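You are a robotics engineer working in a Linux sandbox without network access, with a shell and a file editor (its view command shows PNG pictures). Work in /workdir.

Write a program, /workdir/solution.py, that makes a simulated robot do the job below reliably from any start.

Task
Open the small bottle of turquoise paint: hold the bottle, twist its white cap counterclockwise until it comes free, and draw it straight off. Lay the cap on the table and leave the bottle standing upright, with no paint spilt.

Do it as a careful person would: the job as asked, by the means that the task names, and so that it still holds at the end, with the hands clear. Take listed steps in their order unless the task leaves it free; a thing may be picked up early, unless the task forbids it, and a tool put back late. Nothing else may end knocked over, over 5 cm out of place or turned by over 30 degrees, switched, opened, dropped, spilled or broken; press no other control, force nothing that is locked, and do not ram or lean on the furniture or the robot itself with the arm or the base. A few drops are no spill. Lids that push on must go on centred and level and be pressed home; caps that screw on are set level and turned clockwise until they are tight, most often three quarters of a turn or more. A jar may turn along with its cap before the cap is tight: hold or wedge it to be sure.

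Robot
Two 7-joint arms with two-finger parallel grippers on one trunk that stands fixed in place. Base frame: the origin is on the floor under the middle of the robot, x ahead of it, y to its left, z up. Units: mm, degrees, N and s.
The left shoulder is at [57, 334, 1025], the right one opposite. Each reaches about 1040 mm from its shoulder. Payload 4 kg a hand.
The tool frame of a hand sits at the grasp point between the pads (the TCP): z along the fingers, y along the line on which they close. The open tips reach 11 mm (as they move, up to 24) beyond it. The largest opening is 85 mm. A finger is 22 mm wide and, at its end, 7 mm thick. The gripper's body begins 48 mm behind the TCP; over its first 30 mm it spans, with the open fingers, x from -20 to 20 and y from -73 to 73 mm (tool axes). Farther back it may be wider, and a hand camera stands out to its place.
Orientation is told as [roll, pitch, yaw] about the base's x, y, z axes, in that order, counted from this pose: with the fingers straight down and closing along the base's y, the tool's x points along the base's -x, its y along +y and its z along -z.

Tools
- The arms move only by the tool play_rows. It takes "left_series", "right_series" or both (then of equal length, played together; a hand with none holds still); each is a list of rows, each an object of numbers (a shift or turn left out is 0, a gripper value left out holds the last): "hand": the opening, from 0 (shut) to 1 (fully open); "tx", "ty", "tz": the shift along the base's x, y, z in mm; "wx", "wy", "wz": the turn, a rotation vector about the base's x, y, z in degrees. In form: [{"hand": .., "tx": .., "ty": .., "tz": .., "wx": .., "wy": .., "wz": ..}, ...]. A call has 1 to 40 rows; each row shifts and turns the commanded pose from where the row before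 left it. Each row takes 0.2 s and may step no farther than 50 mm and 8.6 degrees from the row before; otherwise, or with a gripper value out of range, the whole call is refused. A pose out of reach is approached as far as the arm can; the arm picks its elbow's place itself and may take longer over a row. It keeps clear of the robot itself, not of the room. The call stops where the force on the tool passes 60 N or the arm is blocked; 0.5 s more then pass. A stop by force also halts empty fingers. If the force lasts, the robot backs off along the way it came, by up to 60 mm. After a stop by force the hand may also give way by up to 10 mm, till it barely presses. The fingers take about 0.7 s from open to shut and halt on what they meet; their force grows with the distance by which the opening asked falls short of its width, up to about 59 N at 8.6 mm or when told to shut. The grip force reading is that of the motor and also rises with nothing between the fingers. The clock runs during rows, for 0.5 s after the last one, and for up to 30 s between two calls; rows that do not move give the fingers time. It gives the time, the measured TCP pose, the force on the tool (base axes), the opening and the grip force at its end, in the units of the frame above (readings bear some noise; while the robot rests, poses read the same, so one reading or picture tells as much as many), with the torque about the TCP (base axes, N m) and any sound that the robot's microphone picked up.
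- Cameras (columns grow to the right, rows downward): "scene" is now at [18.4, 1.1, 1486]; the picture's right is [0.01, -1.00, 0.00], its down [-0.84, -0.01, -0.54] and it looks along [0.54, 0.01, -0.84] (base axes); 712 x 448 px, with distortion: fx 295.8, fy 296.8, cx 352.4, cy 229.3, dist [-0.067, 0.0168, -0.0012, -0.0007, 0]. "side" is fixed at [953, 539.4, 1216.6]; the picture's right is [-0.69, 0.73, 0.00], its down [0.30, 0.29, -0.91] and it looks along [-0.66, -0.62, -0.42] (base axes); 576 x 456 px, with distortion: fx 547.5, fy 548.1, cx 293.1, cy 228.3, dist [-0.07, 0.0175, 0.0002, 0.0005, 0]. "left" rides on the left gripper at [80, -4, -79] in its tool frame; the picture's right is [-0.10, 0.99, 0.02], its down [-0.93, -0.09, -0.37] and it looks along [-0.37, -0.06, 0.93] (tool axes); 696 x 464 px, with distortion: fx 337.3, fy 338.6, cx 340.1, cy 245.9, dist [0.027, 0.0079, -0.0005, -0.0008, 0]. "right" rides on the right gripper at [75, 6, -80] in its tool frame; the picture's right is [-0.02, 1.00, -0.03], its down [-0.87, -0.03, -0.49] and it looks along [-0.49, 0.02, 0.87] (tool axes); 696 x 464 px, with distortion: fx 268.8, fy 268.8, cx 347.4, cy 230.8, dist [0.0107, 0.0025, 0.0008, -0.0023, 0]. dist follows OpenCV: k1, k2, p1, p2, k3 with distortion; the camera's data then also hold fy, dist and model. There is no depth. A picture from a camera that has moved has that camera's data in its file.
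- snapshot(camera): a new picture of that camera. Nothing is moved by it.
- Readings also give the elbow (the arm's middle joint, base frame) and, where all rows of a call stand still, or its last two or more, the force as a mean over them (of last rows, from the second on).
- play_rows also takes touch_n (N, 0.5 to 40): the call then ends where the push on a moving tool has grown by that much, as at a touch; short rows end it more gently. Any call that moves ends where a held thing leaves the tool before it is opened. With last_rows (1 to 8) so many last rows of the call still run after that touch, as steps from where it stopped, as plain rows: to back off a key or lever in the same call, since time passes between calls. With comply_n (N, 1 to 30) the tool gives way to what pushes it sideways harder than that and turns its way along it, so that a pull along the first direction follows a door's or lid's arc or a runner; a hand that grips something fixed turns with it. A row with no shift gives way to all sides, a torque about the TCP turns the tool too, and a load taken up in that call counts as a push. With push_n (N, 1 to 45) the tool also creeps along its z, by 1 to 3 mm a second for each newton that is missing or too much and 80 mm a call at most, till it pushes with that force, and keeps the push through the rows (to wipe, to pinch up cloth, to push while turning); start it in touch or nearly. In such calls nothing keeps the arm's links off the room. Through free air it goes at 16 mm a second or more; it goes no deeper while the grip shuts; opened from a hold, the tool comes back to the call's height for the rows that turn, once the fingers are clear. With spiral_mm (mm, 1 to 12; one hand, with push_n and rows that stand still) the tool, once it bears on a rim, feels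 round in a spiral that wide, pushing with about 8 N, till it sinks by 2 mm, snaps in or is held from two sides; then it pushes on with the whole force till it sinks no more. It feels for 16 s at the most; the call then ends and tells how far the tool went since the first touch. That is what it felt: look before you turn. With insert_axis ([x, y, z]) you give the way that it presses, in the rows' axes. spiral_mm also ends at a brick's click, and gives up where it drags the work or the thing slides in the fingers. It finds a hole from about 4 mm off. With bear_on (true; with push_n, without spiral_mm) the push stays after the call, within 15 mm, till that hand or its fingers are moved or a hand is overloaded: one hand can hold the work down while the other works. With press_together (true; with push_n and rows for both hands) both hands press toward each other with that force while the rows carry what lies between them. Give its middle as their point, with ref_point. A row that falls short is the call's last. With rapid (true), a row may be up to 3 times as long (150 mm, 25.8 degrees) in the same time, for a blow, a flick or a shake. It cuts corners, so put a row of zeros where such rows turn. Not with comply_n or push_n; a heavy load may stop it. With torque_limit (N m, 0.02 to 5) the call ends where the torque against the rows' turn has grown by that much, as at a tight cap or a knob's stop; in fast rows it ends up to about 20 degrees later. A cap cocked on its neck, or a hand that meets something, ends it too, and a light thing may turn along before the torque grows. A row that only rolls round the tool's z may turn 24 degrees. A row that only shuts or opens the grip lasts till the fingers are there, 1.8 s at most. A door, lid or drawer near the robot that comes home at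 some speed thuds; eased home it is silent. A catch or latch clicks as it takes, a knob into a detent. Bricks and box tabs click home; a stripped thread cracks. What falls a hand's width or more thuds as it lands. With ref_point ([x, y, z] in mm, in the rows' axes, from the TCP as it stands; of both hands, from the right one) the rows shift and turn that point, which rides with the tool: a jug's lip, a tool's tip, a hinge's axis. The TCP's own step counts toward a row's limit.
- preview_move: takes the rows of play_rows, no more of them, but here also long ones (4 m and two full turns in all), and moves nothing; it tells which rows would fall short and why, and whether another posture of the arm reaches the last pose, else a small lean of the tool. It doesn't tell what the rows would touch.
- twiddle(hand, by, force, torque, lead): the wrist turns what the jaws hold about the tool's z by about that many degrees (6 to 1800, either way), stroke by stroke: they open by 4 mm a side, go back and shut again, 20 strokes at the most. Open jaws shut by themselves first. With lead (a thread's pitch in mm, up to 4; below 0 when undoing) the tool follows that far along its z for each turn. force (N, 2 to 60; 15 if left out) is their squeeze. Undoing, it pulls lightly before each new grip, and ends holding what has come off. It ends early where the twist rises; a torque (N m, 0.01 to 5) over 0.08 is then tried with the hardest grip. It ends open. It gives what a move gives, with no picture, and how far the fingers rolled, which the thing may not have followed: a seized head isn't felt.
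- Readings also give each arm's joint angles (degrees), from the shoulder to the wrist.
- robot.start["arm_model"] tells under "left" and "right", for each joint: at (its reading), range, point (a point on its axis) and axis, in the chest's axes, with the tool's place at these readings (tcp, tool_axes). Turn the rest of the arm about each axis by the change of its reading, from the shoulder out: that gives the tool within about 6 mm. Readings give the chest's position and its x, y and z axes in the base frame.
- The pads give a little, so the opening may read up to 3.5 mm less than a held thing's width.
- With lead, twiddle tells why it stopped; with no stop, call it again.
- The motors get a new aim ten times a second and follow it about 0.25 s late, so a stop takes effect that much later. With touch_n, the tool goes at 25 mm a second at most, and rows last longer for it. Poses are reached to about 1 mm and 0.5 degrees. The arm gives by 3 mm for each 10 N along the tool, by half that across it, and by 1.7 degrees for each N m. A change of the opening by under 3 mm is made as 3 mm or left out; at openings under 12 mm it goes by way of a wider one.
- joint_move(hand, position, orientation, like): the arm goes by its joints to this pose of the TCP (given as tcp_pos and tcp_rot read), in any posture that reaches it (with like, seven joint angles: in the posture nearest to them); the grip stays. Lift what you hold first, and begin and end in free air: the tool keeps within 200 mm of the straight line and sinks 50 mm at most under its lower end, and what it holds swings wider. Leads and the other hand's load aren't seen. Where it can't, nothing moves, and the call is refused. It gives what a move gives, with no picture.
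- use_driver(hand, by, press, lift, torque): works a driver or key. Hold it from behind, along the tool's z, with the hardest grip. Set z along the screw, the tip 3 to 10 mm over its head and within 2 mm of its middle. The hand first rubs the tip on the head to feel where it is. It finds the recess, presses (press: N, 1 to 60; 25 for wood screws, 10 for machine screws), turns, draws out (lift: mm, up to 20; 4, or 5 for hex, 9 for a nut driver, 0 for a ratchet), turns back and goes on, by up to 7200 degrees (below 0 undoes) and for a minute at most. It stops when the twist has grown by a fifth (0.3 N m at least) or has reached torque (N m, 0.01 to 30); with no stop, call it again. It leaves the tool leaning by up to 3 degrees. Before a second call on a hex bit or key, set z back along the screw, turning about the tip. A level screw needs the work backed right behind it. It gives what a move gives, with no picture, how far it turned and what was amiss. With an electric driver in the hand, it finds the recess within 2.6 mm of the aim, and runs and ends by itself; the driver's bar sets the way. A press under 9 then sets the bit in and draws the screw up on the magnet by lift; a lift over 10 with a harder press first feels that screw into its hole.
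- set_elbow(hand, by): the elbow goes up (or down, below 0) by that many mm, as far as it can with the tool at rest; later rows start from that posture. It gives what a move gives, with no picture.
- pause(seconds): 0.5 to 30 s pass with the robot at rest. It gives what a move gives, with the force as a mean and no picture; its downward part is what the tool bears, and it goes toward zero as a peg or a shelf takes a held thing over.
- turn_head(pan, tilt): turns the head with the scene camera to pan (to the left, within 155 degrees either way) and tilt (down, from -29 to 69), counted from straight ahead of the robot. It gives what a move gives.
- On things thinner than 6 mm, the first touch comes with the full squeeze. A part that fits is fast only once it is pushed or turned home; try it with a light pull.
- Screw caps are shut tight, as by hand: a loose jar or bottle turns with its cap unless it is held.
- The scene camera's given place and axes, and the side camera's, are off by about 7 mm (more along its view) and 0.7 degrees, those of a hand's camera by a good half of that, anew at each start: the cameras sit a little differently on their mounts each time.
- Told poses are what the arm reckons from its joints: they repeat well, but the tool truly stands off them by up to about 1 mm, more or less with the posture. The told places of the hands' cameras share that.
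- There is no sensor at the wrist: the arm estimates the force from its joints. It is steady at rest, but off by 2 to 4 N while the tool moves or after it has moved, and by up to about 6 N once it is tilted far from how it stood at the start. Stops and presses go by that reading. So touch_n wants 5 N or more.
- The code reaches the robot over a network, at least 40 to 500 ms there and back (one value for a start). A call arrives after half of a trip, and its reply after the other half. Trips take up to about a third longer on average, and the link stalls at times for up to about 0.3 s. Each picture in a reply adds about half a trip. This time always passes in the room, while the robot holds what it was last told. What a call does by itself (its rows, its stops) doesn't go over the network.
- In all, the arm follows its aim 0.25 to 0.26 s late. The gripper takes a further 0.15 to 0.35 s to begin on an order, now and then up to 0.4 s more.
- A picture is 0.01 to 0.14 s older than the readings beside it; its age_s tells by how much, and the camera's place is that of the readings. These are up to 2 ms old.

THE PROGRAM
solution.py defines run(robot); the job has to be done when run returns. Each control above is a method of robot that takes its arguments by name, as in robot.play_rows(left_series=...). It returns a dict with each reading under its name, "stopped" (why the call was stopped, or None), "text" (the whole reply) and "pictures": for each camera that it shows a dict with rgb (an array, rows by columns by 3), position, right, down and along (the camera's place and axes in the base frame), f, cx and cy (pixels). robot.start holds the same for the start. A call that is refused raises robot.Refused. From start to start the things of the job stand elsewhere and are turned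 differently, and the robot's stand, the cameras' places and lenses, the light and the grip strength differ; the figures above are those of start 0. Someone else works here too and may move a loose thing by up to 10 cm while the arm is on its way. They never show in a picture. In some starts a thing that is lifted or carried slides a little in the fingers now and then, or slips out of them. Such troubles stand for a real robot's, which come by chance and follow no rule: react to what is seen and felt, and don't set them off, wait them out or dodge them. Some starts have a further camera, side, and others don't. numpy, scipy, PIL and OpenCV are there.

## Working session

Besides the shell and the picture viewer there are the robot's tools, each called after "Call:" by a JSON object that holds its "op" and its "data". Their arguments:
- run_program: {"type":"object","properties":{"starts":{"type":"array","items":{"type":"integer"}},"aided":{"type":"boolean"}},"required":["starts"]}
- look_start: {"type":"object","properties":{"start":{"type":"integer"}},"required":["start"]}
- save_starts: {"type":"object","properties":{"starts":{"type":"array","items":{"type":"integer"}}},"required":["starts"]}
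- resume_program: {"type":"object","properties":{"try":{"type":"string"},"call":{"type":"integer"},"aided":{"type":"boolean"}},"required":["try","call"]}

Start 0 reads:
t: 0.0
left_tcp_pos: [467.7, 277.5, 1017.5]
left_tcp_rot: [0.0, 0.0, 0.0]
left_contact_force: [0.0, 0.0, 0.0]
left_torque: [0.0, 0.0, 0.0]
left_finger_gap: 85.1
left_grip_force: 0.1
left_joint angles: [-39.9, 46.5, -92.6, 91.8, 46.5, 90.6, 126.7]
left_elbow: [283.1, 532.0, 1319.0]
right_tcp_pos: [536.6, -85.6, 1011.7]
right_tcp_rot: [0.1, 0.0, -0.1]
right_contact_force: [0.0, 0.0, 0.0]
right_torque: [0.0, 0.0, 0.0]
right_finger_gap: 85.1
right_grip_force: 0.0
right_joint angles: [12.3, 35.5, -28.2, 67.3, 16.1, 80.9, 141.5]
right_elbow: [296.9, -283.9, 1368.9]
chest position: [0.3, -0.0, 1024.8]
chest axes: [[1.0, -0.0001, 0.0], [0.0001, 1.0, 0.0], [0.0, 0.0, 1.0]]
head pan, tilt: [0.8, 57.1]
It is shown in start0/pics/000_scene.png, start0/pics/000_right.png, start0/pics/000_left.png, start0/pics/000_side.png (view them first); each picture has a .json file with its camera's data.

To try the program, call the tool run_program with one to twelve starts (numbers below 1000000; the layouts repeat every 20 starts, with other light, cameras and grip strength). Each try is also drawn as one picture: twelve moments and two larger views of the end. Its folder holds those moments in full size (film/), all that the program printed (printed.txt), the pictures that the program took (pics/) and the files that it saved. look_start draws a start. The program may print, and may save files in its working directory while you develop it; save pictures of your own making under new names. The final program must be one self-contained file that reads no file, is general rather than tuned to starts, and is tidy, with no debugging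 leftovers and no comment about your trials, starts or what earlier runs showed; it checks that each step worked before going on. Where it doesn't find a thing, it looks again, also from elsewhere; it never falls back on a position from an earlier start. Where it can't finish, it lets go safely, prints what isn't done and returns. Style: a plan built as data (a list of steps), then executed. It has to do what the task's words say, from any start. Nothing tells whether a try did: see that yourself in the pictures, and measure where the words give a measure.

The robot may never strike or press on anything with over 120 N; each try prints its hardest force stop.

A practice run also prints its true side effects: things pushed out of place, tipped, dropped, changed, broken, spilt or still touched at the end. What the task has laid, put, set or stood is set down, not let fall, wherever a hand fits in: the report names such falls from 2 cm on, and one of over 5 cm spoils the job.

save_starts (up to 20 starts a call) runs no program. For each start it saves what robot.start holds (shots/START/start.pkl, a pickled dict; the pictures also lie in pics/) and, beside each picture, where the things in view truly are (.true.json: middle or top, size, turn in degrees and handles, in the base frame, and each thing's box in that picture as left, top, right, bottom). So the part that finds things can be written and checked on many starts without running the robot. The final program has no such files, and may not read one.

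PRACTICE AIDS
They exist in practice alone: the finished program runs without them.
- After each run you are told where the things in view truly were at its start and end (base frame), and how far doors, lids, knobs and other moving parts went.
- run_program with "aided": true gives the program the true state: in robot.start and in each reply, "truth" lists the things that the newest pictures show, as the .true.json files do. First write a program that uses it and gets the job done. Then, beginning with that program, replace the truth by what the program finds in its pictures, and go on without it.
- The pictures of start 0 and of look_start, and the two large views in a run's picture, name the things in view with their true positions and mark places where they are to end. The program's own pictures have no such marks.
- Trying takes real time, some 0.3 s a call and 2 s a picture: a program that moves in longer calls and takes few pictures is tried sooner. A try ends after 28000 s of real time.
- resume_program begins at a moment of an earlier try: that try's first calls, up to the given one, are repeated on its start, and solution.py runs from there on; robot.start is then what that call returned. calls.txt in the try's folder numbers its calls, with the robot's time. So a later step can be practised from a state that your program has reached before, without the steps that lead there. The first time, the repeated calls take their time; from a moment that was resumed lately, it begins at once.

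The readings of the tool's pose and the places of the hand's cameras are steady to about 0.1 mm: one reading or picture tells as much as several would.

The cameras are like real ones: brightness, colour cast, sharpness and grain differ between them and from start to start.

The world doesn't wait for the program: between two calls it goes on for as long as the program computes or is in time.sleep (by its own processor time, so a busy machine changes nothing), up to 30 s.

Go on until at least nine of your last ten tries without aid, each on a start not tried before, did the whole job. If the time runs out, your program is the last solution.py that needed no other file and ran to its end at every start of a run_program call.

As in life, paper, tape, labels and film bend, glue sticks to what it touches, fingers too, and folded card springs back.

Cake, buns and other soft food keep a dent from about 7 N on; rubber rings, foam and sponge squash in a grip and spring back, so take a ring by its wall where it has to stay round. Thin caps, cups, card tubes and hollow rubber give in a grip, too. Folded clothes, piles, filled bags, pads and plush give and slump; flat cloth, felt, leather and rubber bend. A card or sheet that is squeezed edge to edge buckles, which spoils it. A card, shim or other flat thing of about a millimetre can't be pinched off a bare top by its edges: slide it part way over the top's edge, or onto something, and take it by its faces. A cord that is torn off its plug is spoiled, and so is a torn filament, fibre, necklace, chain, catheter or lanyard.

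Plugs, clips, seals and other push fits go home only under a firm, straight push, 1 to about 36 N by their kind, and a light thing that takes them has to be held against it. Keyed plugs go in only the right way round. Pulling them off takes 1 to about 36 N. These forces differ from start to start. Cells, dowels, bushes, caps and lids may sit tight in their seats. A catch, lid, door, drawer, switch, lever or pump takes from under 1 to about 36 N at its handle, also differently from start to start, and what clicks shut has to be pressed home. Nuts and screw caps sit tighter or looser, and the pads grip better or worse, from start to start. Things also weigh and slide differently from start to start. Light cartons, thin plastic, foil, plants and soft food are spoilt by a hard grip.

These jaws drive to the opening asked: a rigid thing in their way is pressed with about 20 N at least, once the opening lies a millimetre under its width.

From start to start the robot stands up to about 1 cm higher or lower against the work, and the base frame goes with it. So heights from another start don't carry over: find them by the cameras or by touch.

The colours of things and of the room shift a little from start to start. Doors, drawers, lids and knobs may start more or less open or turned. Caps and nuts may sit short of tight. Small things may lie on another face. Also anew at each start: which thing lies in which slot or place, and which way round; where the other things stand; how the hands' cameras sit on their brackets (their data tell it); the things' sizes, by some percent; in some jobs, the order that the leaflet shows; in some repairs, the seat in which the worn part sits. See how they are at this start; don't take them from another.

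```bash
cd /workdir && ls -laR . | head -50 && cat start0/pics/*.json; nproc; python3 -V
```

```text
.:
total 16
drwxr-xr-x  4 agent agent 4096 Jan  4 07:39 .
drwxr-xr-x 22 root  root  4096 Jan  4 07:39 ..
drwxr-xr-x  2 agent agent 4096 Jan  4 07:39 pics
drwxr-xr-x  3 agent agent 4096 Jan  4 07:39 start0

./pics:
total 8
drwxr-xr-x 2 agent agent 4096 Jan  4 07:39 .
drwxr-xr-x 4 agent agent 4096 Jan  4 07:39 ..

./start0:
total 12
drwxr-xr-x 3 agent agent 4096 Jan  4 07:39 .
drwxr-xr-x 4 agent agent 4096 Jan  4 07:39 ..
drwxr-xr-x 2 agent agent 4096 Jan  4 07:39 pics

./start0/pics:
total 1612
drwxr-xr-x 2 agent agent   4096 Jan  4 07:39 .
drwxr-xr-x 3 agent agent   4096 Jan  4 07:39 ..
-rw-r--r-- 1 agent agent    276 Jan  1  1970 000_left.json
-rw-r--r-- 1 agent agent 454185 Jan  1  1970 000_left.png
-rw-r--r-- 1 agent agent    272 Jan  1  1970 000_right.json
-rw-r--r-- 1 agent agent 394614 Jan  1  1970 000_right.png
-rw-r--r-- 1 agent agent    272 Jan  1  1970 000_scene.json
-rw-r--r-- 1 agent agent 438174 Jan  1  1970 000_scene.png
-rw-r--r-- 1 agent agent    271 Jan  1  1970 000_side.json
-rw-r--r-- 1 agent agent 335634 Jan  1  1970 000_side.png
{"position": [386.7, 273.6, 1097.7], "right": [0.1013, 0.9947, -0.0204], "down": [0.9252, -0.0867, 0.3696], "along": [0.3658, -0.0563, -0.9289], "f": 337.3, "cx": 340.1, "cy": 245.9, "fy": 338.6, "dist": [0.027, 0.0079, -0.0005, -0.0008, 0], "model": "radial", "age_s": 0.039}{"position": [461.7, -79.9, 1092.3], "right": [0.0205, 0.9994, 0.0307], "down": [0.8698, -0.033, 0.4924], "along": [0.493, 0.0165, -0.8699], "f": 268.8, "cx": 347.4, "cy": 230.8, "fy": 268.8, "dist": [0.0107, 0.0025, 0.0008, -0.0023, 0], "model": "radial", "age_s": 0.028}{"position": [18.4, 1.1, 1486.0], "right": [0.0146, -0.9999, 0.0], "down": [-0.8391,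 -0.0122, -0.5438], "along": [0.5437, 0.0079, -0.8392], "f": 295.8, "cx": 352.4, "cy": 229.3, "fy": 296.8, "dist": [-0.067, 0.0168, -0.0012, -0.0007, 0], "model": "radial", "age_s": 0.049}{"position": [953.0, 539.4, 1216.6], "right": [-0.6857, 0.7279, 0.0], "down": [0.3034, 0.2858, -0.909], "along": [-0.6616, -0.6233, -0.4168], "f": 547.5, "cx": 293.1, "cy": 228.3, "fy": 548.1, "dist": [-0.07, 0.0175, 0.0002, 0.0005, 0], "model": "radial", "age_s": 0.015}2
Python 3.13.15
```

View /workdir/start0/pics/000_scene.png

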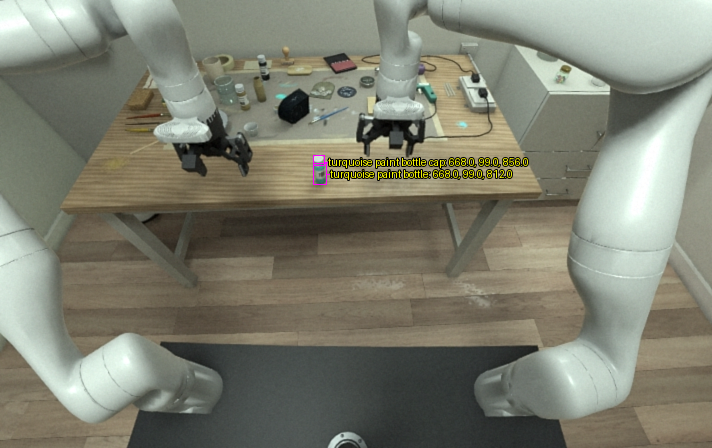

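View /workdir/start0/pics/000_right.png

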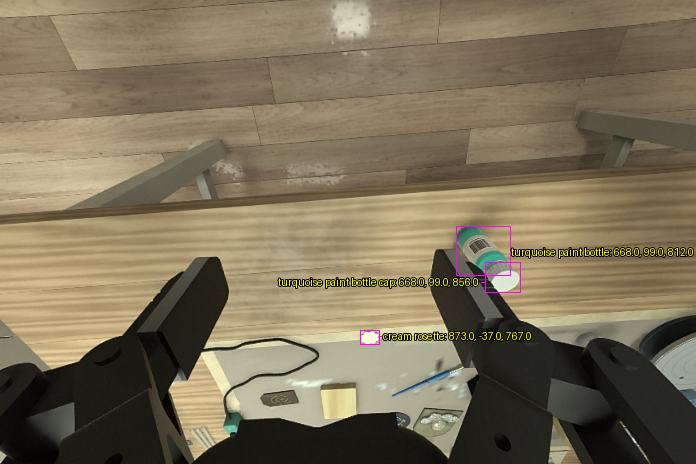

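View /workdir/start0/pics/000_left.png

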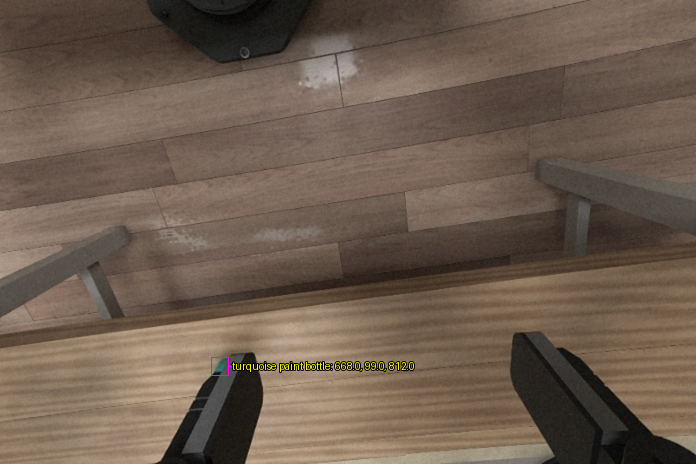

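View /workdir/start0/pics/000_side.png

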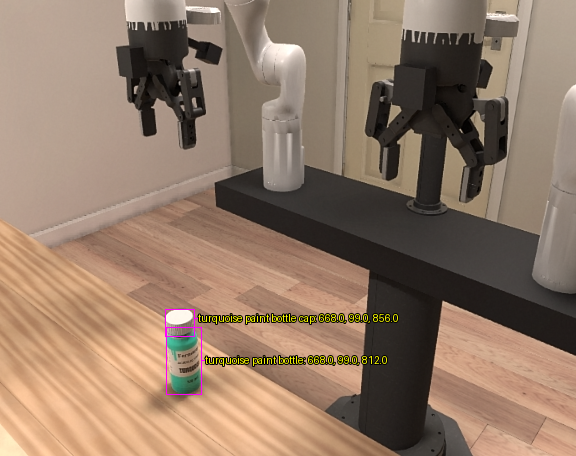

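Call:
{"op": "save_starts", "data": {"starts": [0,1,2,3,4,5,6,7,8,9]}}

```text
shots/0: start.pkl, pics/000_scene.true.json, pics/000_right.true.json, pics/000_left.true.json, pics/000_side.true.json
shots/1: start.pkl, pics/000_scene.true.json, pics/000_right.true.json, pics/000_left.true.json, pics/000_side.true.json
shots/2: start.pkl, pics/000_scene.true.json, pics/000_right.true.json, pics/000_left.true.json, pics/000_side.true.json
shots/3: start.pkl, pics/000_scene.true.json, pics/000_right.true.json, pics/000_left.true.json, pics/000_side.true.json
shots/4: start.pkl, pics/000_scene.true.json, pics/000_right.true.json, pics/000_left.true.json, pics/000_side.true.json
shots/5: start.pkl, pics/000_scene.true.json, pics/000_right.true.json, pics/000_left.true.json, pics/000_side.true.json
shots/6: start.pkl, pics/000_scene.true.json, pics/000_right.true.json, pics/000_left.true.json, pics/000_side.true.json
shots/7: start.pkl, pics/000_scene.true.json, pics/000_right.true.json, pics/000_left.true.json, pics/000_side.true.json
shots/8: start.pkl, pics/000_scene.true.json, pics/000_right.true.json, pics/000_left.true.json, pics/000_side.true.json
shots/9: start.pkl, pics/000_scene.true.json, pics/000_right.true.json, pics/000_left.true.json, pics/000_side.true.json
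```

```bash
cd /workdir && ls shots/0 shots/0/pics; cat shots/0/pics/*.true.json; python3 -c "
import pickle,numpy as np
s=pickle.load(open('shots/0/start.pkl','rb'))
for k,v in s.items():
    if k=='pictures':
        for c,p in v.items():
            print(c,{a:(b.shape if a=='rgb' else b) for a,b in p.items()})
    else: print(repr(k),':',v)
"
```

```text
shots/0:
pics
start.pkl

shots/0/pics:
000_left.json
000_left.png
000_left.true.json
000_right.json
000_right.png
000_right.true.json
000_scene.json
000_scene.png
000_scene.true.json
000_side.json
000_side.png
000_side.true.json
{"time_s": 0.0, "things": [{"name": "turquoise paint bottle", "centre": [668.0, 99.0, 812.0], "size": [35.0, 35.0, 96.0], "yaw": 176.0, "tilt": 0, "foot_top_z": [764.0, 860.0], "box": [211, 357, 228, 375]}, {"name": "turquoise paint bottle cap", "centre": [668.0, 99.0, 856.0], "size": [31.0, 31.0, 15.0], "yaw": 176.0, "tilt": 0, "foot_top_z": [849.0, 864.0]}, {"name": "cream rosette", "centre": [873.0, -37.0, 767.0], "size": [36.0, 36.0, 6.0], "yaw": -107.0, "tilt": 0, "foot_top_z": [765.0, 770.0]}]}{"time_s": 0.0, "things": [{"name": "turquoise paint bottle", "centre": [668.0, 99.0, 812.0], "size": [35.0, 35.0, 96.0], "yaw": 176.0, "tilt": 0, "foot_top_z": [764.0, 860.0], "box": [456, 226, 510, 275]}, {"name": "turquoise paint bottle cap", "centre": [668.0, 99.0, 856.0], "size": [31.0, 31.0, 15.0], "yaw": 176.0, "tilt": 0, "foot_top_z": [849.0, 864.0], "box": [485, 262, 520, 292]}, {"name": "cream rosette", "centre": [873.0, -37.0, 767.0], "size": [36.0, 36.0, 6.0], "yaw": -107.0, "tilt": 0, "foot_top_z": [765.0, 770.0], "box": [360, 330, 379, 344]}]}{"time_s": 0.0, "things": [{"name": "turquoise paint bottle", "centre": [668.0, 99.0, 812.0], "size": [35.0, 35.0, 96.0], "yaw": 176.0, "tilt":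 0, "foot_top_z": [764.0, 860.0], "box": [313, 163, 326, 184]}, {"name": "turquoise paint bottle cap", "centre": [668.0, 99.0, 856.0], "size": [31.0, 31.0, 15.0], "yaw": 176.0, "tilt": 0, "foot_top_z": [849.0, 864.0], "box": [313, 155, 324, 165]}, {"name": "cream rosette", "centre": [873.0, -37.0, 767.0], "size": [36.0, 36.0, 6.0], "yaw": -107.0, "tilt": 0, "foot_top_z": [765.0, 770.0]}]}{"time_s": 0.0, "things": [{"name": "turquoise paint bottle", "centre": [668.0, 99.0, 812.0], "size": [35.0, 35.0, 96.0], "yaw": 176.0, "tilt": 0, "foot_top_z": [764.0, 860.0], "box": [166, 327, 201, 394]}, {"name": "turquoise paint bottle cap", "centre": [668.0, 99.0, 856.0], "size": [31.0, 31.0, 15.0], "yaw": 176.0, "tilt": 0, "foot_top_z": [849.0, 864.0], "box": [165, 309, 194, 336]}, {"name": "cream rosette", "centre": [873.0, -37.0, 767.0], "size": [36.0, 36.0, 6.0], "yaw": -107.0, "tilt": 0, "foot_top_z": [765.0, 770.0]}]}'stopped' : None
'text' : t: 0.0
left_tcp_pos: [467.7, 277.5, 1017.5]
left_tcp_rot: [0.0, 0.0, 0.0]
left_contact_force: [0.0, 0.0, 0.0]
left_torque: [0.0, 0.0, 0.0]
left_finger_gap: 85.1
left_grip_force: 0.1
left_joint angles: [-39.9, 46.5, -92.6, 91.8, 46.5, 90.6, 126.7]
left_elbow: [283.1, 532.0, 1319.0]
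right_tcp_pos: [536.6, -85.6, 1011.7]
right_tcp_rot: [0.1, 0.0, -0.1]
right_contact_force: [0.0, 0.0, 0.0]
right_torque: [0.0, 0.0, 0.0]
right_finger_gap: 85.1
right_grip_force: 0.0
right_joint angles: [12.3, 35.5, -28.2, 67.3, 16.1, 80.9, 141.5]
right_elbow: [296.9, -283.9, 1368.9]
chest position: [0.3, -0.0, 1024.8]
chest axes: [[1.0, -0.0001, 0.0], [0.0001, 1.0, 0.0], [0.0, 0.0, 1.0]]
head pan, tilt: [0.8, 57.1]
't' : 0.0
'left_tcp_pos' : [467.7, 277.5, 1017.5]
'left_tcp_rot' : [0.0, 0.0, 0.0]
'left_contact_force' : [0.0, 0.0, 0.0]
'left_torque' : [0.0, 0.0, 0.0]
'left_finger_gap' : 85.1
'left_grip_force' : 0.1
'left_joint angles' : [-39.9, 46.5, -92.6, 91.8, 46.5, 90.6, 126.7]
'left_elbow' : [283.1, 532.0, 1319.0]
'right_tcp_pos' : [536.6, -85.6, 1011.7]
'right_tcp_rot' : [0.1, 0.0, -0.1]
'right_contact_force' : [0.0, 0.0, 0.0]
'right_torque' : [0.0, 0.0, 0.0]
'right_finger_gap' : 85.1
'right_grip_force' : 0.0
'right_joint angles' : [12.3, 35.5, -28.2, 67.3, 16.1, 80.9, 141.5]
'right_elbow' : [296.9, -283.9, 1368.9]
'chest position' : [0.3, -0.0, 1024.8]
'chest axes' : [[1.0, -0.0001, 0.0], [0.0001, 1.0, 0.0], [0.0, 0.0, 1.0]]
'head pan, tilt' : [0.8, 57.1]
scene {'position': array([1.840e+01, 1.100e+00, 1.486e+03]), 'right': array([ 0.0146, -0.9999,  0.    ]), 'down': array([-0.8391, -0.0122, -0.5438]), 'along': array([ 0.5437,  0.0079, -0.8392]), 'f': 295.8, 'cx': 352.4, 'cy': 229.3, 'fy': 296.8, 'dist': array([-0.067 ,  0.0168, -0.0012, -0.0007,  0.    ]), 'model': 'radial', 'age_s': 0.049, 'rgb': (448, 712, 3)}
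right {'position': array([ 461.7,  -79.9, 1092.3]), 'right': array([0.0205, 0.9994, 0.0307]), 'down': array([ 0.8698, -0.033 ,  0.4924]), 'along': array([ 0.493 ,  0.0165, -0.8699]), 'f': 268.8, 'cx': 347.4, 'cy': 230.8, 'fy': 268.8, 'dist': array([ 0.0107,  0.0025,  0.0008, -0.0023,  0.    ]), 'model': 'radial', 'age_s': 0.028, 'rgb': (464, 696, 3)}
left {'position': array([ 386.7,  273.6, 1097.7]), 'right': array([ 0.1013,  0.9947, -0.0204]), 'down': array([ 0.9252, -0.0867,  0.3696]), 'along': array([ 0.3658, -0.0563, -0.9289]), 'f': 337.3, 'cx': 340.1, 'cy': 245.9, 'fy': 338.6, 'dist': array([ 0.027 ,  0.0079, -0.0005, -0.0008,  0.    ]), 'model': 'radial', 'age_s': 0.039, 'rgb': (464, 696, 3)}
side {'position': array([ 953. ,  539.4, 1216.6]), 'right': array([-0.6857,  0.7279,  0.    ]), 'down': array([ 0.3034,  0.2858, -0.909 ]), 'along': array([-0.6616, -0.6233, -0.4168]), 'f': 547.5, 'cx': 293.1, 'cy': 228.3, 'fy': 548.1, 'dist': array([-0.07  ,  0.0175,  0.0002,  0.0005,  0.    ]), 'model': 'radial', 'age_s': 0.015, 'rgb': (456, 576, 3)}
'arm_model' : {'left': {'at': [-39.89, 46.5, -92.59, 91.83, 46.46, 90.61, 126.73], 'range': [[-175.0, 175.0], [-126.0, 126.0], [-175.0, 175.0], [2.0, 145.0], [-175.0, 175.0], [-117.0, 117.0], [-175.0, 175.0]], 'point': [[60.0, 330.0, -128.4], [56.6, 334.1, 0.0], [169.6, 436.9, 144.8], [283.1, 532.1, 294.3], [404.3, 362.6, 301.1], [467.6, 277.7, 302.3], [467.5, 277.6, 134.8]], 'axis': [[0.0, 0.0, -1.0], [-0.6413, 0.7673, 0.0], [0.5566, 0.4652, 0.6884], [0.5566, 0.4063, -0.7246], [0.5987, -0.8009, 0.0108], [0.801, 0.5987, 0.0004], [0.0004, 0.0001, -1.0]], 'slides': [False, False, False, False, False, False, False], 'tcp': [467.6, 277.6, -7.2], 'tool_axes': [[-1.0, -0.0008, -0.0004], [-0.0008, 1.0, 0.0001], [0.0004, 0.0001, -1.0]]},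 'right': {'at': [12.31, 35.48, -28.19, 67.33, 16.08, 80.87, 141.45], 'range': [[-175.0, 175.0], [-126.0, 126.0], [-175.0, 175.0], [2.0, 145.0], [-175.0, 175.0], [-117.0, 117.0], [-175.0, 175.0]], 'point': [[60.0, -330.0, -128.4], [61.1, -335.3, 0.0], [181.8, -315.4, 171.3], [297.5, -284.4, 344.4], [454.9, -151.3, 313.2], [536.7, -86.1, 296.4], [536.6, -85.8, 129.0]], 'axis': [[0.0, 0.0, 1.0], [-0.2132, 0.977, 0.0], [-0.567, -0.1238, -0.8144], [-0.5638, 0.7791, 0.2742], [-0.7727, -0.6148, 0.1582], [-0.6225, 0.7826, 0.0007], [0.0, -0.0009, 1.0]], 'slides': [False, False, False, False, False, False, False], 'tcp': [536.6, -85.7, -13.1], 'tool_axes': [[-1.0, 0.0008, 0.0], [0.0008, 1.0, 0.0009], [0.0, 0.0009, -1.0]]}}
```

```bash
cd /workdir && python3 -c "
import pickle,json,glob,numpy as np
for i in range(10):
    s=pickle.load(open(f'shots/{i}/start.pkl','rb'))
    print(i,list(s['pictures']),s['left_tcp_pos'],s['left_tcp_rot'],s['right_tcp_pos'],s['right_tcp_rot'],s.get('head pan, tilt'))
    seen={}
    for f in glob.glob(f'shots/{i}/pics/*.true.json'):
        j=json.load(open(f))
        j=j if isinstance(j,list) else j.get('things',j)
        for t in j:
            seen[t['name']]={k:v for k,v in t.items() if k not in('box','name')}
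    for k,v in seen.items(): print('    ',k,v)
"
```

```text
0 ['scene', 'right', 'left', 'side'] [467.7, 277.5, 1017.5] [0.0, 0.0, 0.0] [536.6, -85.6, 1011.7] [0.1, 0.0, -0.1] [0.8, 57.1]
     turquoise paint bottle {'centre': [668.0, 99.0, 812.0], 'size': [35.0, 35.0, 96.0], 'yaw': 176.0, 'tilt': 0, 'foot_top_z': [764.0, 860.0]}
     turquoise paint bottle cap {'centre': [668.0, 99.0, 856.0], 'size': [31.0, 31.0, 15.0], 'yaw': 176.0, 'tilt': 0, 'foot_top_z': [849.0, 864.0]}
     cream rosette {'centre': [873.0, -37.0, 767.0], 'size': [36.0, 36.0, 6.0], 'yaw': -107.0, 'tilt': 0, 'foot_top_z': [765.0, 770.0]}
1 ['scene', 'right', 'left', 'side'] [431.9, 330.1, 1074.6] [0.0, -0.1, 0.0] [375.6, -15.6, 998.6] [0.0, 0.0, 0.0] [36.0, 37.1]
     turquoise paint bottle {'centre': [801.0, 246.0, 803.0], 'size': [35.0, 35.0, 96.0], 'yaw': 122.0, 'tilt': 0, 'foot_top_z': [755.0, 851.0]}
     turquoise paint bottle cap {'centre': [801.0, 246.0, 847.0], 'size': [31.0, 31.0, 15.0], 'yaw': 122.0, 'tilt': 0, 'foot_top_z': [839.0, 854.0]}
2 ['scene', 'right', 'left', 'side'] [507.0, 195.5, 1024.1] [0.0, 0.0, 0.1] [506.4, -198.8, 1053.6] [0.0, -0.1, 0.0] [4.6, 39.2]
     turquoise paint bottle {'centre': [587.0, -18.0, 805.0], 'size': [35.0, 35.0, 96.0], 'yaw': 47.0, 'tilt': 0, 'foot_top_z': [757.0, 853.0]}
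     turquoise paint bottle cap {'centre': [587.0, -18.0, 849.0], 'size': [31.0, 31.0, 15.0], 'yaw': 47.0, 'tilt': 0, 'foot_top_z': [841.0, 856.0]}
3 ['scene', 'right', 'left', 'side'] [493.3, 294.8, 1003.7] [0.0, 0.1, -0.1] [533.4, -104.7, 1014.3] [0.1, 0.0, -0.1] [-19.0, 55.8]
     turquoise paint bottle {'centre': [681.0, 81.0, 810.0], 'size': [35.0, 35.0, 96.0], 'yaw': 53.0, 'tilt': 0, 'foot_top_z': [762.0, 858.0]}
     turquoise paint bottle cap {'centre': [681.0, 81.0, 854.0], 'size': [31.0, 31.0, 15.0], 'yaw': 53.0, 'tilt': 0, 'foot_top_z': [847.0, 862.0]}
4 ['scene', 'right', 'left', 'side'] [520.9, 349.0, 1004.8] [0.0, -0.1, 0.0] [426.8, -171.3, 1069.0] [0.0, 0.0, 0.0] [5.1, 52.7]
     turquoise paint bottle {'centre': [781.0, 88.0, 803.0], 'size': [35.0, 35.0, 96.0], 'yaw': 23.0, 'tilt': 0, 'foot_top_z': [755.0, 851.0]}
     turquoise paint bottle cap {'centre': [781.0, 88.0, 847.0], 'size': [31.0, 31.0, 15.0], 'yaw': 23.0, 'tilt': 0, 'foot_top_z': [840.0, 855.0]}
5 ['scene', 'right', 'left', 'side'] [485.0, 245.3, 1066.0] [0.0, 0.1, 0.0] [442.7, -123.6, 1091.7] [0.0, 0.0, 0.0] [12.2, 34.0]
     turquoise paint bottle {'centre': [834.0, 121.0, 804.0], 'size': [35.0, 35.0, 96.0], 'yaw': -124.0, 'tilt': 0, 'foot_top_z': [756.0, 852.0]}
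     turquoise paint bottle cap {'centre': [834.0, 121.0, 848.0], 'size': [31.0, 31.0, 15.0], 'yaw': -124.0, 'tilt': 0, 'foot_top_z': [841.0, 856.0]}
6 ['scene', 'right', 'left', 'side'] [533.9, 446.4, 1000.3] [0.0, 0.0, 0.1] [458.1, -39.2, 984.9] [0.0, 0.0, 0.0] [4.9, 42.5]
     turquoise paint bottle {'centre': [679.0, 170.0, 804.0], 'size': [35.0, 35.0, 96.0], 'yaw': 3.0, 'tilt': 0, 'foot_top_z': [756.0, 852.0]}
     turquoise paint bottle cap {'centre': [679.0, 170.0, 848.0], 'size': [31.0, 31.0, 15.0], 'yaw': 3.0, 'tilt': 0, 'foot_top_z': [841.0, 856.0]}
7 ['scene', 'right', 'left', 'side'] [473.3, 266.9, 1001.7] [0.0, 0.0, 0.0] [509.1, -191.3, 991.6] [-0.1, -0.1, 0.1] [-13.6, 44.1]
     turquoise paint bottle {'centre': [677.0, 86.0, 803.0], 'size': [35.0, 35.0, 96.0], 'yaw': 97.0, 'tilt': 0, 'foot_top_z': [755.0, 851.0]}
     turquoise paint bottle cap {'centre': [677.0, 86.0, 847.0], 'size': [31.0, 31.0, 15.0], 'yaw': 97.0, 'tilt': 0, 'foot_top_z': [839.0, 854.0]}
8 ['scene', 'right', 'left', 'side'] [530.5, 448.6, 1055.2] [0.0, -0.1, 0.1] [448.3, -99.1, 1100.7] [0.0, 0.0, 0.2] [28.8, 45.4]
     turquoise paint bottle {'centre': [759.0, 162.0, 813.0], 'size': [35.0, 35.0, 96.0], 'yaw': 141.0, 'tilt': 0, 'foot_top_z': [765.0, 861.0]}
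     turquoise paint bottle cap {'centre': [759.0, 162.0, 857.0], 'size': [31.0, 31.0, 15.0], 'yaw': 141.0, 'tilt': 0, 'foot_top_z': [849.0, 864.0]}
9 ['scene', 'right', 'left', 'side'] [485.3, 245.3, 1057.3] [-0.1, -0.1, 0.1] [516.0, -171.7, 1001.2] [0.0, -0.1, 0.0] [-8.5, 39.2]
     turquoise paint bottle {'centre': [774.0, -2.0, 805.0], 'size': [35.0, 35.0, 96.0], 'yaw': 55.0, 'tilt': 0, 'foot_top_z': [757.0, 853.0]}
     turquoise paint bottle cap {'centre': [774.0, -2.0, 849.0], 'size': [31.0, 31.0, 15.0], 'yaw': 55.0, 'tilt': 0, 'foot_top_z': [841.0, 856.0]}
     cream rosette {'centre': [872.0, -177.0, 760.0], 'size': [34.0, 34.0, 6.0], 'yaw': -91.0, 'tilt': 0, 'foot_top_z': [757.0, 763.0]}
```

```bash
cd /workdir && mkdir -p dev && python3 -c "
import pickle,numpy as np
from PIL import Image
for name,rng in (('a',range(0,6)),('b',range(6,10))):
    ims=[pickle.load(open(f'shots/{i}/start.pkl','rb'))['pictures']['scene']['rgb'] for i in rng]
    print([i.shape for i in ims])
    W=max(i.shape[1] for i in ims);H=max(i.shape[0] for i in ims)
    M=Image.new('RGB',(2*W,H*((len(ims)+1)//2)))
    for k,i in enumerate(ims): M.paste(Image.fromarray(i),((k%2)*W,(k//2)*H))
    M.save(f'dev/scene_{name}.png')
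for i in range(10):
    s=pickle.load(open(f'shots/{i}/start.pkl','rb'))
    for h in('left','right'):
        p=s['pictures'][h]
        print(i,h,p['rgb'].shape,p['f'],np.round(p['position']-s[h+'_tcp_pos']),p['along'],p['right'],p['dist'],p['model'])
    p=s['pictures']['scene'];print(i,'scene',p['rgb'].shape,p['f'],p['position'],p['dist'],p['model'])
    p=s['pictures']['side'];print(i,'side',p['rgb'].shape,p['f'],p['position'],p['dist'],p['model'])
"
```

```text
[(448, 712, 3), (448, 712, 3), (448, 712, 3), (448, 712, 3), (448, 712, 3), (448, 712, 3)]
[(448, 712, 3), (448, 712, 3), (448, 712, 3), (448, 712, 3)]
0 left (464, 696, 3) 337.3 [-81.  -4.  80.] [ 0.3658 -0.0563 -0.9289] [ 0.1013  0.9947 -0.0204] [ 0.027   0.0079 -0.0005 -0.0008  0.    ] radial
0 right (464, 696, 3) 268.8 [-75.   6.  81.] [ 0.493   0.0165 -0.8699] [0.0205 0.9994 0.0307] [ 0.0107  0.0025  0.0008 -0.0023  0.    ] radial
0 scene (448, 712, 3) 295.8 [1.840e+01 1.100e+00 1.486e+03] [-0.067   0.0168 -0.0012 -0.0007  0.    ] radial
0 side (456, 576, 3) 547.5 [ 953.   539.4 1216.6] [-0.07    0.0175  0.0002  0.0005  0.    ] radial
1 left (464, 696, 3) 343.8 [-84.  -2.  79.] [ 0.4523  0.0192 -0.8917] [-0.0801  0.9967 -0.0192] [ 0.0112 -0.0153  0.0012 -0.002   0.    ] radial
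1 right (464, 696, 3) 332.8 [-82.  -3.  84.] [ 0.395  -0.0447 -0.9176] [ 0.0477  0.9985 -0.0282] [ 0.0435 -0.0059 -0.0012 -0.0013  0.    ] radial
1 scene (448, 712, 3) 346.4 [  19.6   54.9 1515.6] [-0.048   0.001   0.0001  0.0005  0.    ] radial
1 side (456, 576, 3) 575.5 [1033.  -357.1 1220.7] [-0.1304  0.0222 -0.     -0.0027  0.    ] radial
2 left (464, 696, 3) 322.8 [-76.  -3.  79.] [ 0.4026  0.0574 -0.9136] [0.0328 0.9964 0.077 ] [ 0.0234  0.0082  0.0004 -0.0008  0.    ] radial
2 right (464, 696, 3) 260.8 [-76.  -4.  80.] [ 0.3549  0.0648 -0.9327] [0.0536 0.9946 0.0894] [ 0.033   0.0021  0.0013 -0.0002  0.    ] radial
2 scene (448, 712, 3) 366.3 [  38.8    7.7 1509.4] [-0.0487  0.0223 -0.0025 -0.0008  0.    ] radial
2 side (456, 576, 3) 575.5 [ 983.6 -412.1 1070.7] [-0.0848  0.0145  0.0015  0.001   0.    ] radial
3 left (464, 696, 3) 282.1 [-80.   3.  84.] [ 0.4456  0.0032 -0.8952] [0.0866 0.9952 0.0467] [ 0.0377 -0.0108 -0.0007  0.0004  0.    ] radial
3 right (464, 696, 3) 342.9 [-78.   5.  81.] [ 0.395  -0.0079 -0.9187] [-4.0e-04  1.0e+00 -8.8e-03] [ 0.014   0.0009 -0.0007 -0.0002  0.    ] radial
3 scene (448, 712, 3) 344.4 [  15.7  -24.6 1487.6] [-0.0307  0.0034 -0.001   0.0002  0.    ] radial
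3 side (456, 576, 3) 553.0 [1051.7 -309.6 1155.9] [-0.07    0.0361 -0.0008  0.0006  0.    ] radial
4 left (464, 696, 3) 321.0 [-81.   2.  82.] [ 0.4004  0.0138 -0.9162] [-0.0432  0.9991 -0.0039] [ 0.0465 -0.0188  0.0002 -0.0003  0.    ] radial
4 right (464, 696, 3) 308.9 [-80.  -5.  82.] [ 0.3878 -0.0657 -0.9194] [-0.0581  0.9937 -0.0956] [ 0.0465 -0.019  -0.0004  0.0001  0.    ] radial
4 scene (448, 712, 3) 321.5 [  23.1    7.1 1491.9] [-0.0284 -0.0017  0.001  -0.0007  0.    ] radial
4 side (456, 576, 3) 547.5 [1035.5  735.9 1062.8] [-0.0626  0.0194 -0.0011 -0.0007  0.    ] radial
5 left (464, 696, 3) 286.6 [-77.  -5.  84.] [ 0.4819 -0.0173 -0.876 ] [0.069  0.9974 0.0182] [ 0.0406 -0.0161  0.      0.0001  0.    ] radial
5 right (464, 696, 3) 263.9 [-76.   6.  81.] [ 0.4502  0.0325 -0.8923] [0.0234 0.9986 0.0481] [ 0.0155 -0.0018  0.0013  0.0021  0.    ] radial
5 scene (448, 712, 3) 299.2 [  37.2   20.2 1520.7] [-0.0718  0.0183 -0.0001  0.0011  0.    ] radial
5 side (456, 576, 3) 547.5 [ 233.2  632.  1242.6] [-0.0766  0.0031 -0.0012  0.0012  0.    ] radial
6 left (464, 696, 3) 300.9 [-80.   4.  80.] [ 0.4844  0.0378 -0.8741] [0.0735 0.9938 0.0837] [ 0.0378 -0.0071 -0.0005 -0.0003  0.    ] radial
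6 right (464, 696, 3) 325.3 [-76.   4.  79.] [ 0.4902  0.0209 -0.8714] [0.0452 0.9978 0.0494] [0.0516 0.0116 0.0018 0.     0.    ] radial
6 scene (448, 712, 3) 365.3 [  32.8    7.6 1506.8] [-0.0432  0.022  -0.0013 -0.0003  0.    ] radial
6 side (456, 576, 3) 564.1 [1111.7 -210.3 1147.5] [-0.0995  0.0091 -0.0004  0.0014  0.    ] radial
7 left (464, 696, 3) 323.8 [-78.  -2.  84.] [ 0.3826  0.0442 -0.9228] [-0.0687  0.9975  0.0193] [-0.0073 -0.0013  0.0013  0.0001  0.    ] radial
7 right (464, 696, 3) 289.3 [-82.  -5.  84.] [ 0.4538  0.0229 -0.8909] [-0.0466  0.999   0.002 ] [ 0.0031  0.014  -0.0007  0.0011  0.    ] radial
7 scene (448, 712, 3) 374.3 [  29.4  -20.6 1504.4] [-0.08    0.0156 -0.0004 -0.0013  0.    ] radial
7 side (456, 576, 3) 553.0 [ 285.4  617.8 1210.2] [-0.0987  0.0233 -0.0006  0.0004  0.    ] radial
8 left (464, 696, 3) 298.0 [-79.   1.  79.] [ 0.4308 -0.0671 -0.8999] [ 0.0987  0.9948 -0.027 ] [ 0.0268 -0.0085 -0.0009 -0.0008  0.    ] radial
8 right (464, 696, 3) 295.0 [-76.   3.  81.] [ 0.4298  0.0494 -0.9016] [-0.0063  0.9986  0.0517] [ 0.0286  0.0168 -0.0001  0.0018  0.    ] radial
8 scene (448, 712, 3) 332.8 [  20.    41.9 1502.6] [-0.0481 -0.0012  0.0005  0.0005  0.    ] radial
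8 side (456, 576, 3) 558.5 [ 850.8 -555.5 1113. ] [-0.0877  0.0243  0.0019  0.0007  0.    ] radial
9 left (464, 696, 3) 273.9 [-80.   3.  84.] [ 0.4857 -0.0506 -0.8727] [ 0.0768  0.9969 -0.0152] [ 0.0003  0.0106 -0.0006 -0.      0.    ] radial
9 right (464, 696, 3) 334.4 [-75.   3.  80.] [ 0.4398  0.0133 -0.898 ] [-0.0048  0.9999  0.0125] [ 0.0167 -0.0069  0.0013  0.0021  0.    ] radial
9 scene (448, 712, 3) 327.9 [  34.8  -13.5 1512.2] [-0.0862  0.0373  0.0001  0.0022  0.    ] radial
9 side (456, 576, 3) 553.0 [ 762.1  692.5 1204. ] [-0.0731  0.0192 -0.0011  0.0019  0.    ] radial
```

View /workdir/dev/scene_a.png

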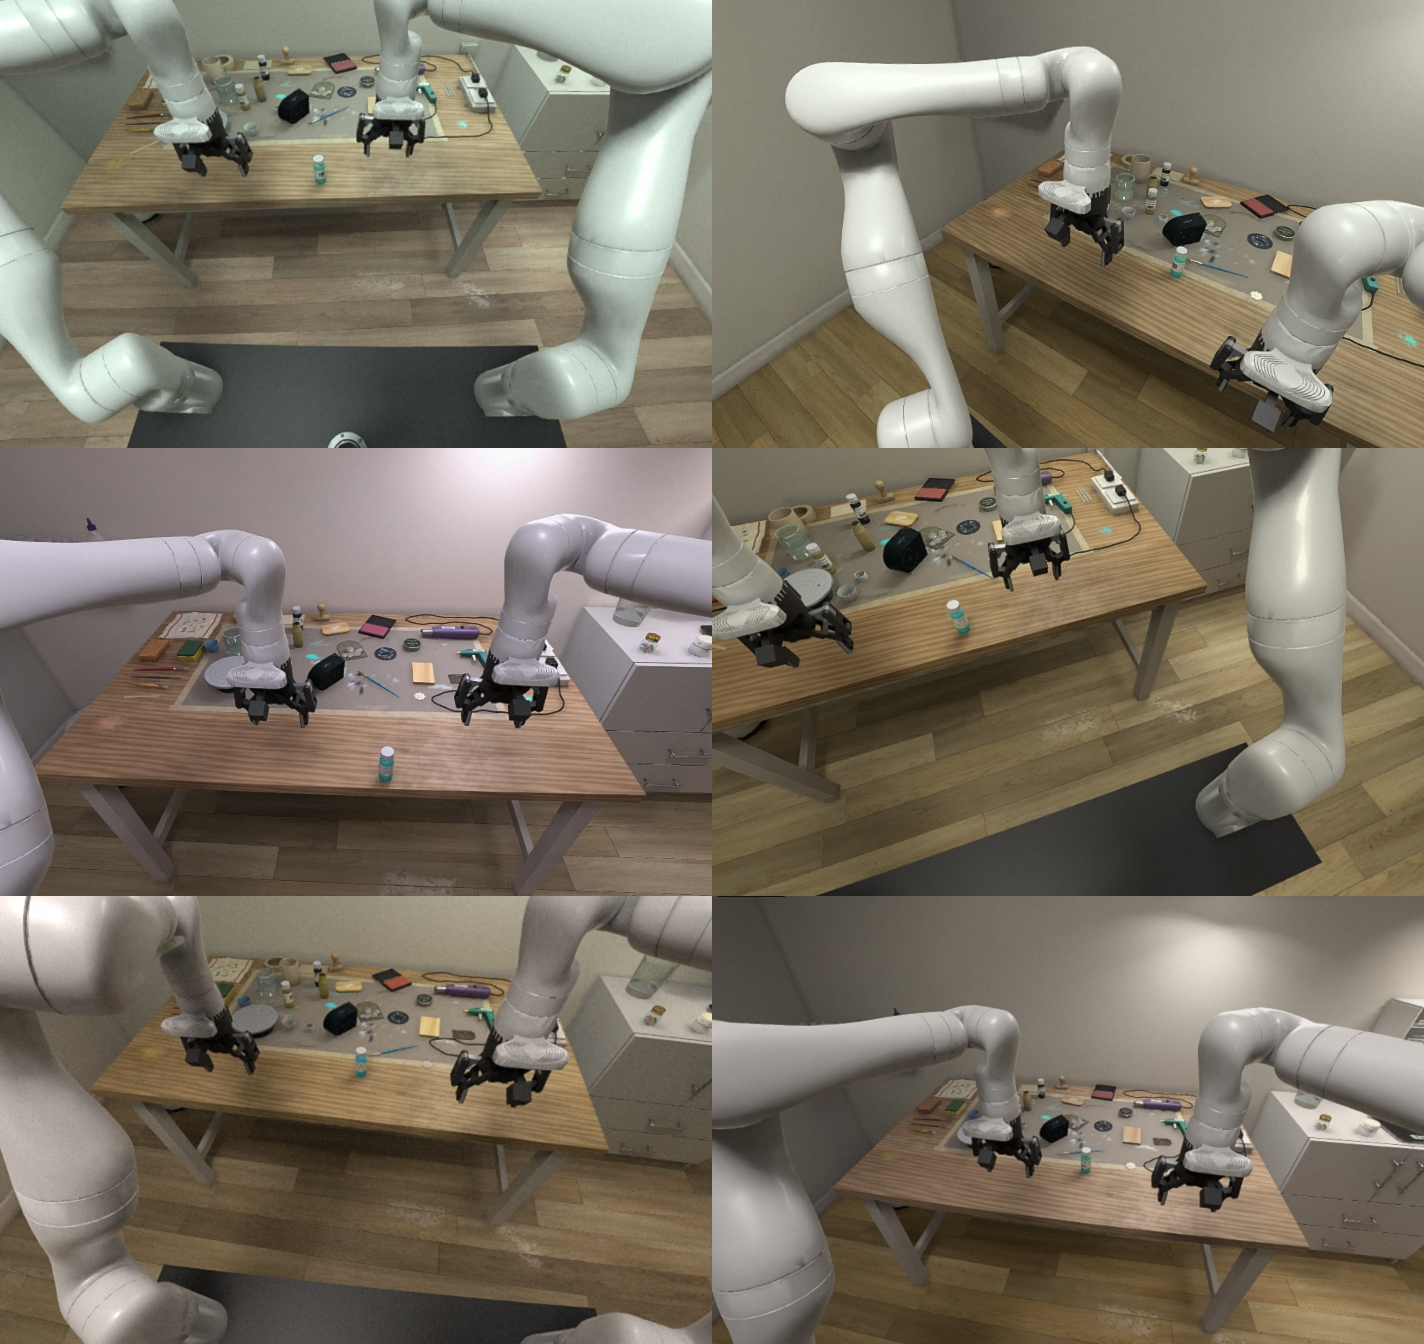

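View /workdir/dev/scene_b.png

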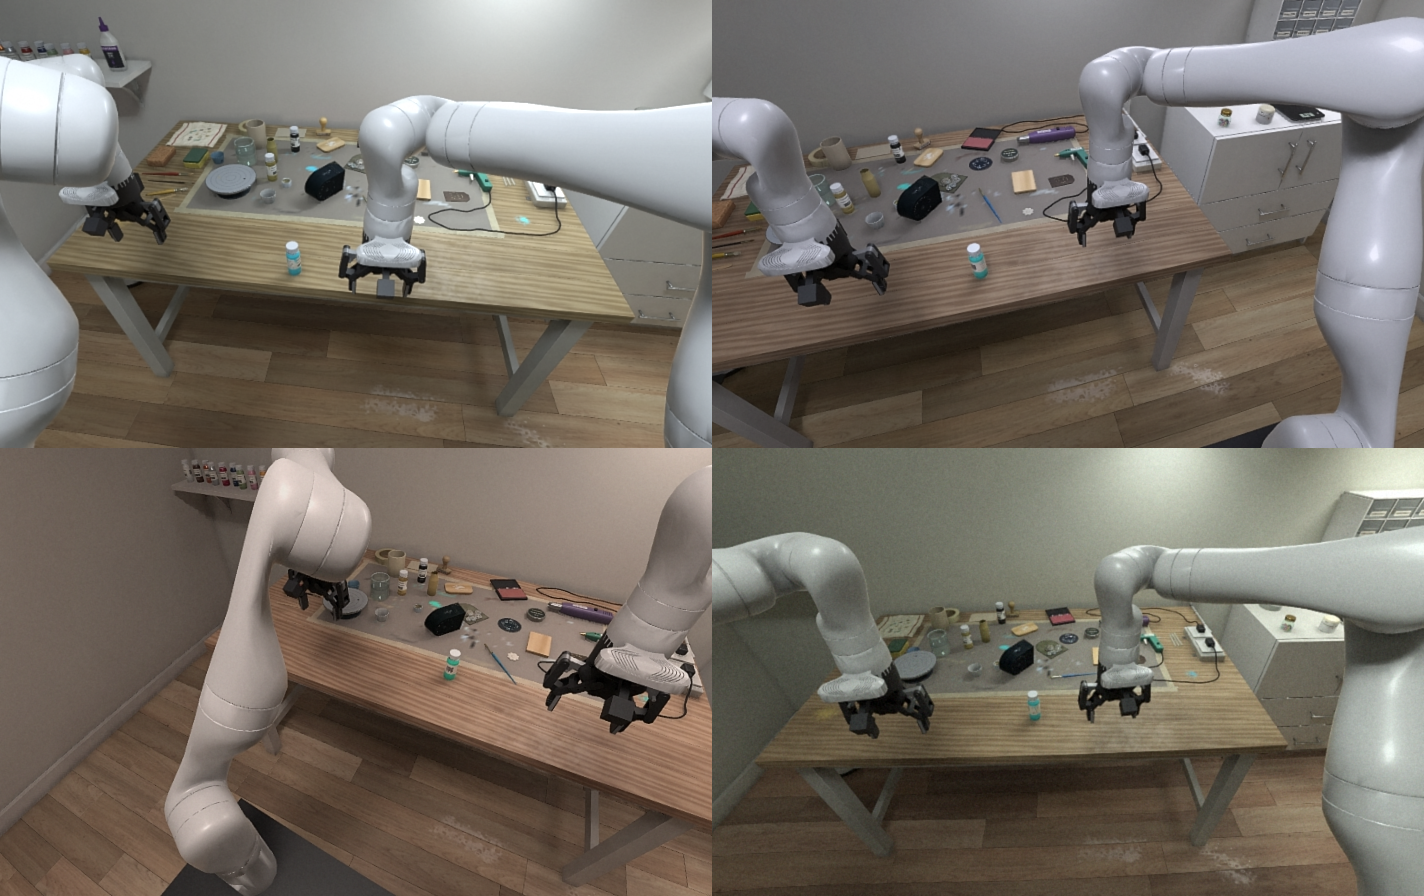

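```bash
cd /workdir && cat > dev/crops.py <<'E'
import pickle,json,numpy as np,sys
from PIL import Image
M=Image.new('RGB',(10*150,4*220))
for i in range(10):
    s=pickle.load(open(f'shots/{i}/start.pkl','rb'))
    for r,c in enumerate(('scene','side','left','right')):
        if c not in s['pictures']: continue
        j=json.load(open(f'shots/{i}/pics/000_{c}.true.json'))['things']
        b=[t['box'] for t in j if 'box' in t and 'turq' in t['name']]
        if not b: continue
        b=np.array(b);x0,y0=b[:,:2].min(0);x1,y1=b[:,2:].max(0)
        cx,cy=(x0+x1)/2,(y0+y1)/2;h=max(y1-y0,(x1-x0)*220/150)*0.65;w=h*150/220
        M.paste(Image.fromarray(s['pictures'][c]['rgb']).crop((int(cx-w),int(cy-h),int(cx+w),int(cy+h))).resize((150,220),Image.BICUBIC),(i*150,r*220))
M.save('dev/crops.png')
ims=[pickle.load(open(f'shots/{i}/start.pkl','rb'))['pictures']['side']['rgb'] for i in (2,4,5,7,8,9)]
M=Image.new('RGB',(3*576,2*456))
for k,i in enumerate(ims): M.paste(Image.fromarray(i),((k%3)*576,(k//3)*456))
M.save('dev/sides.png')
E
python3 dev/crops.py
```

```text
(no output)
```

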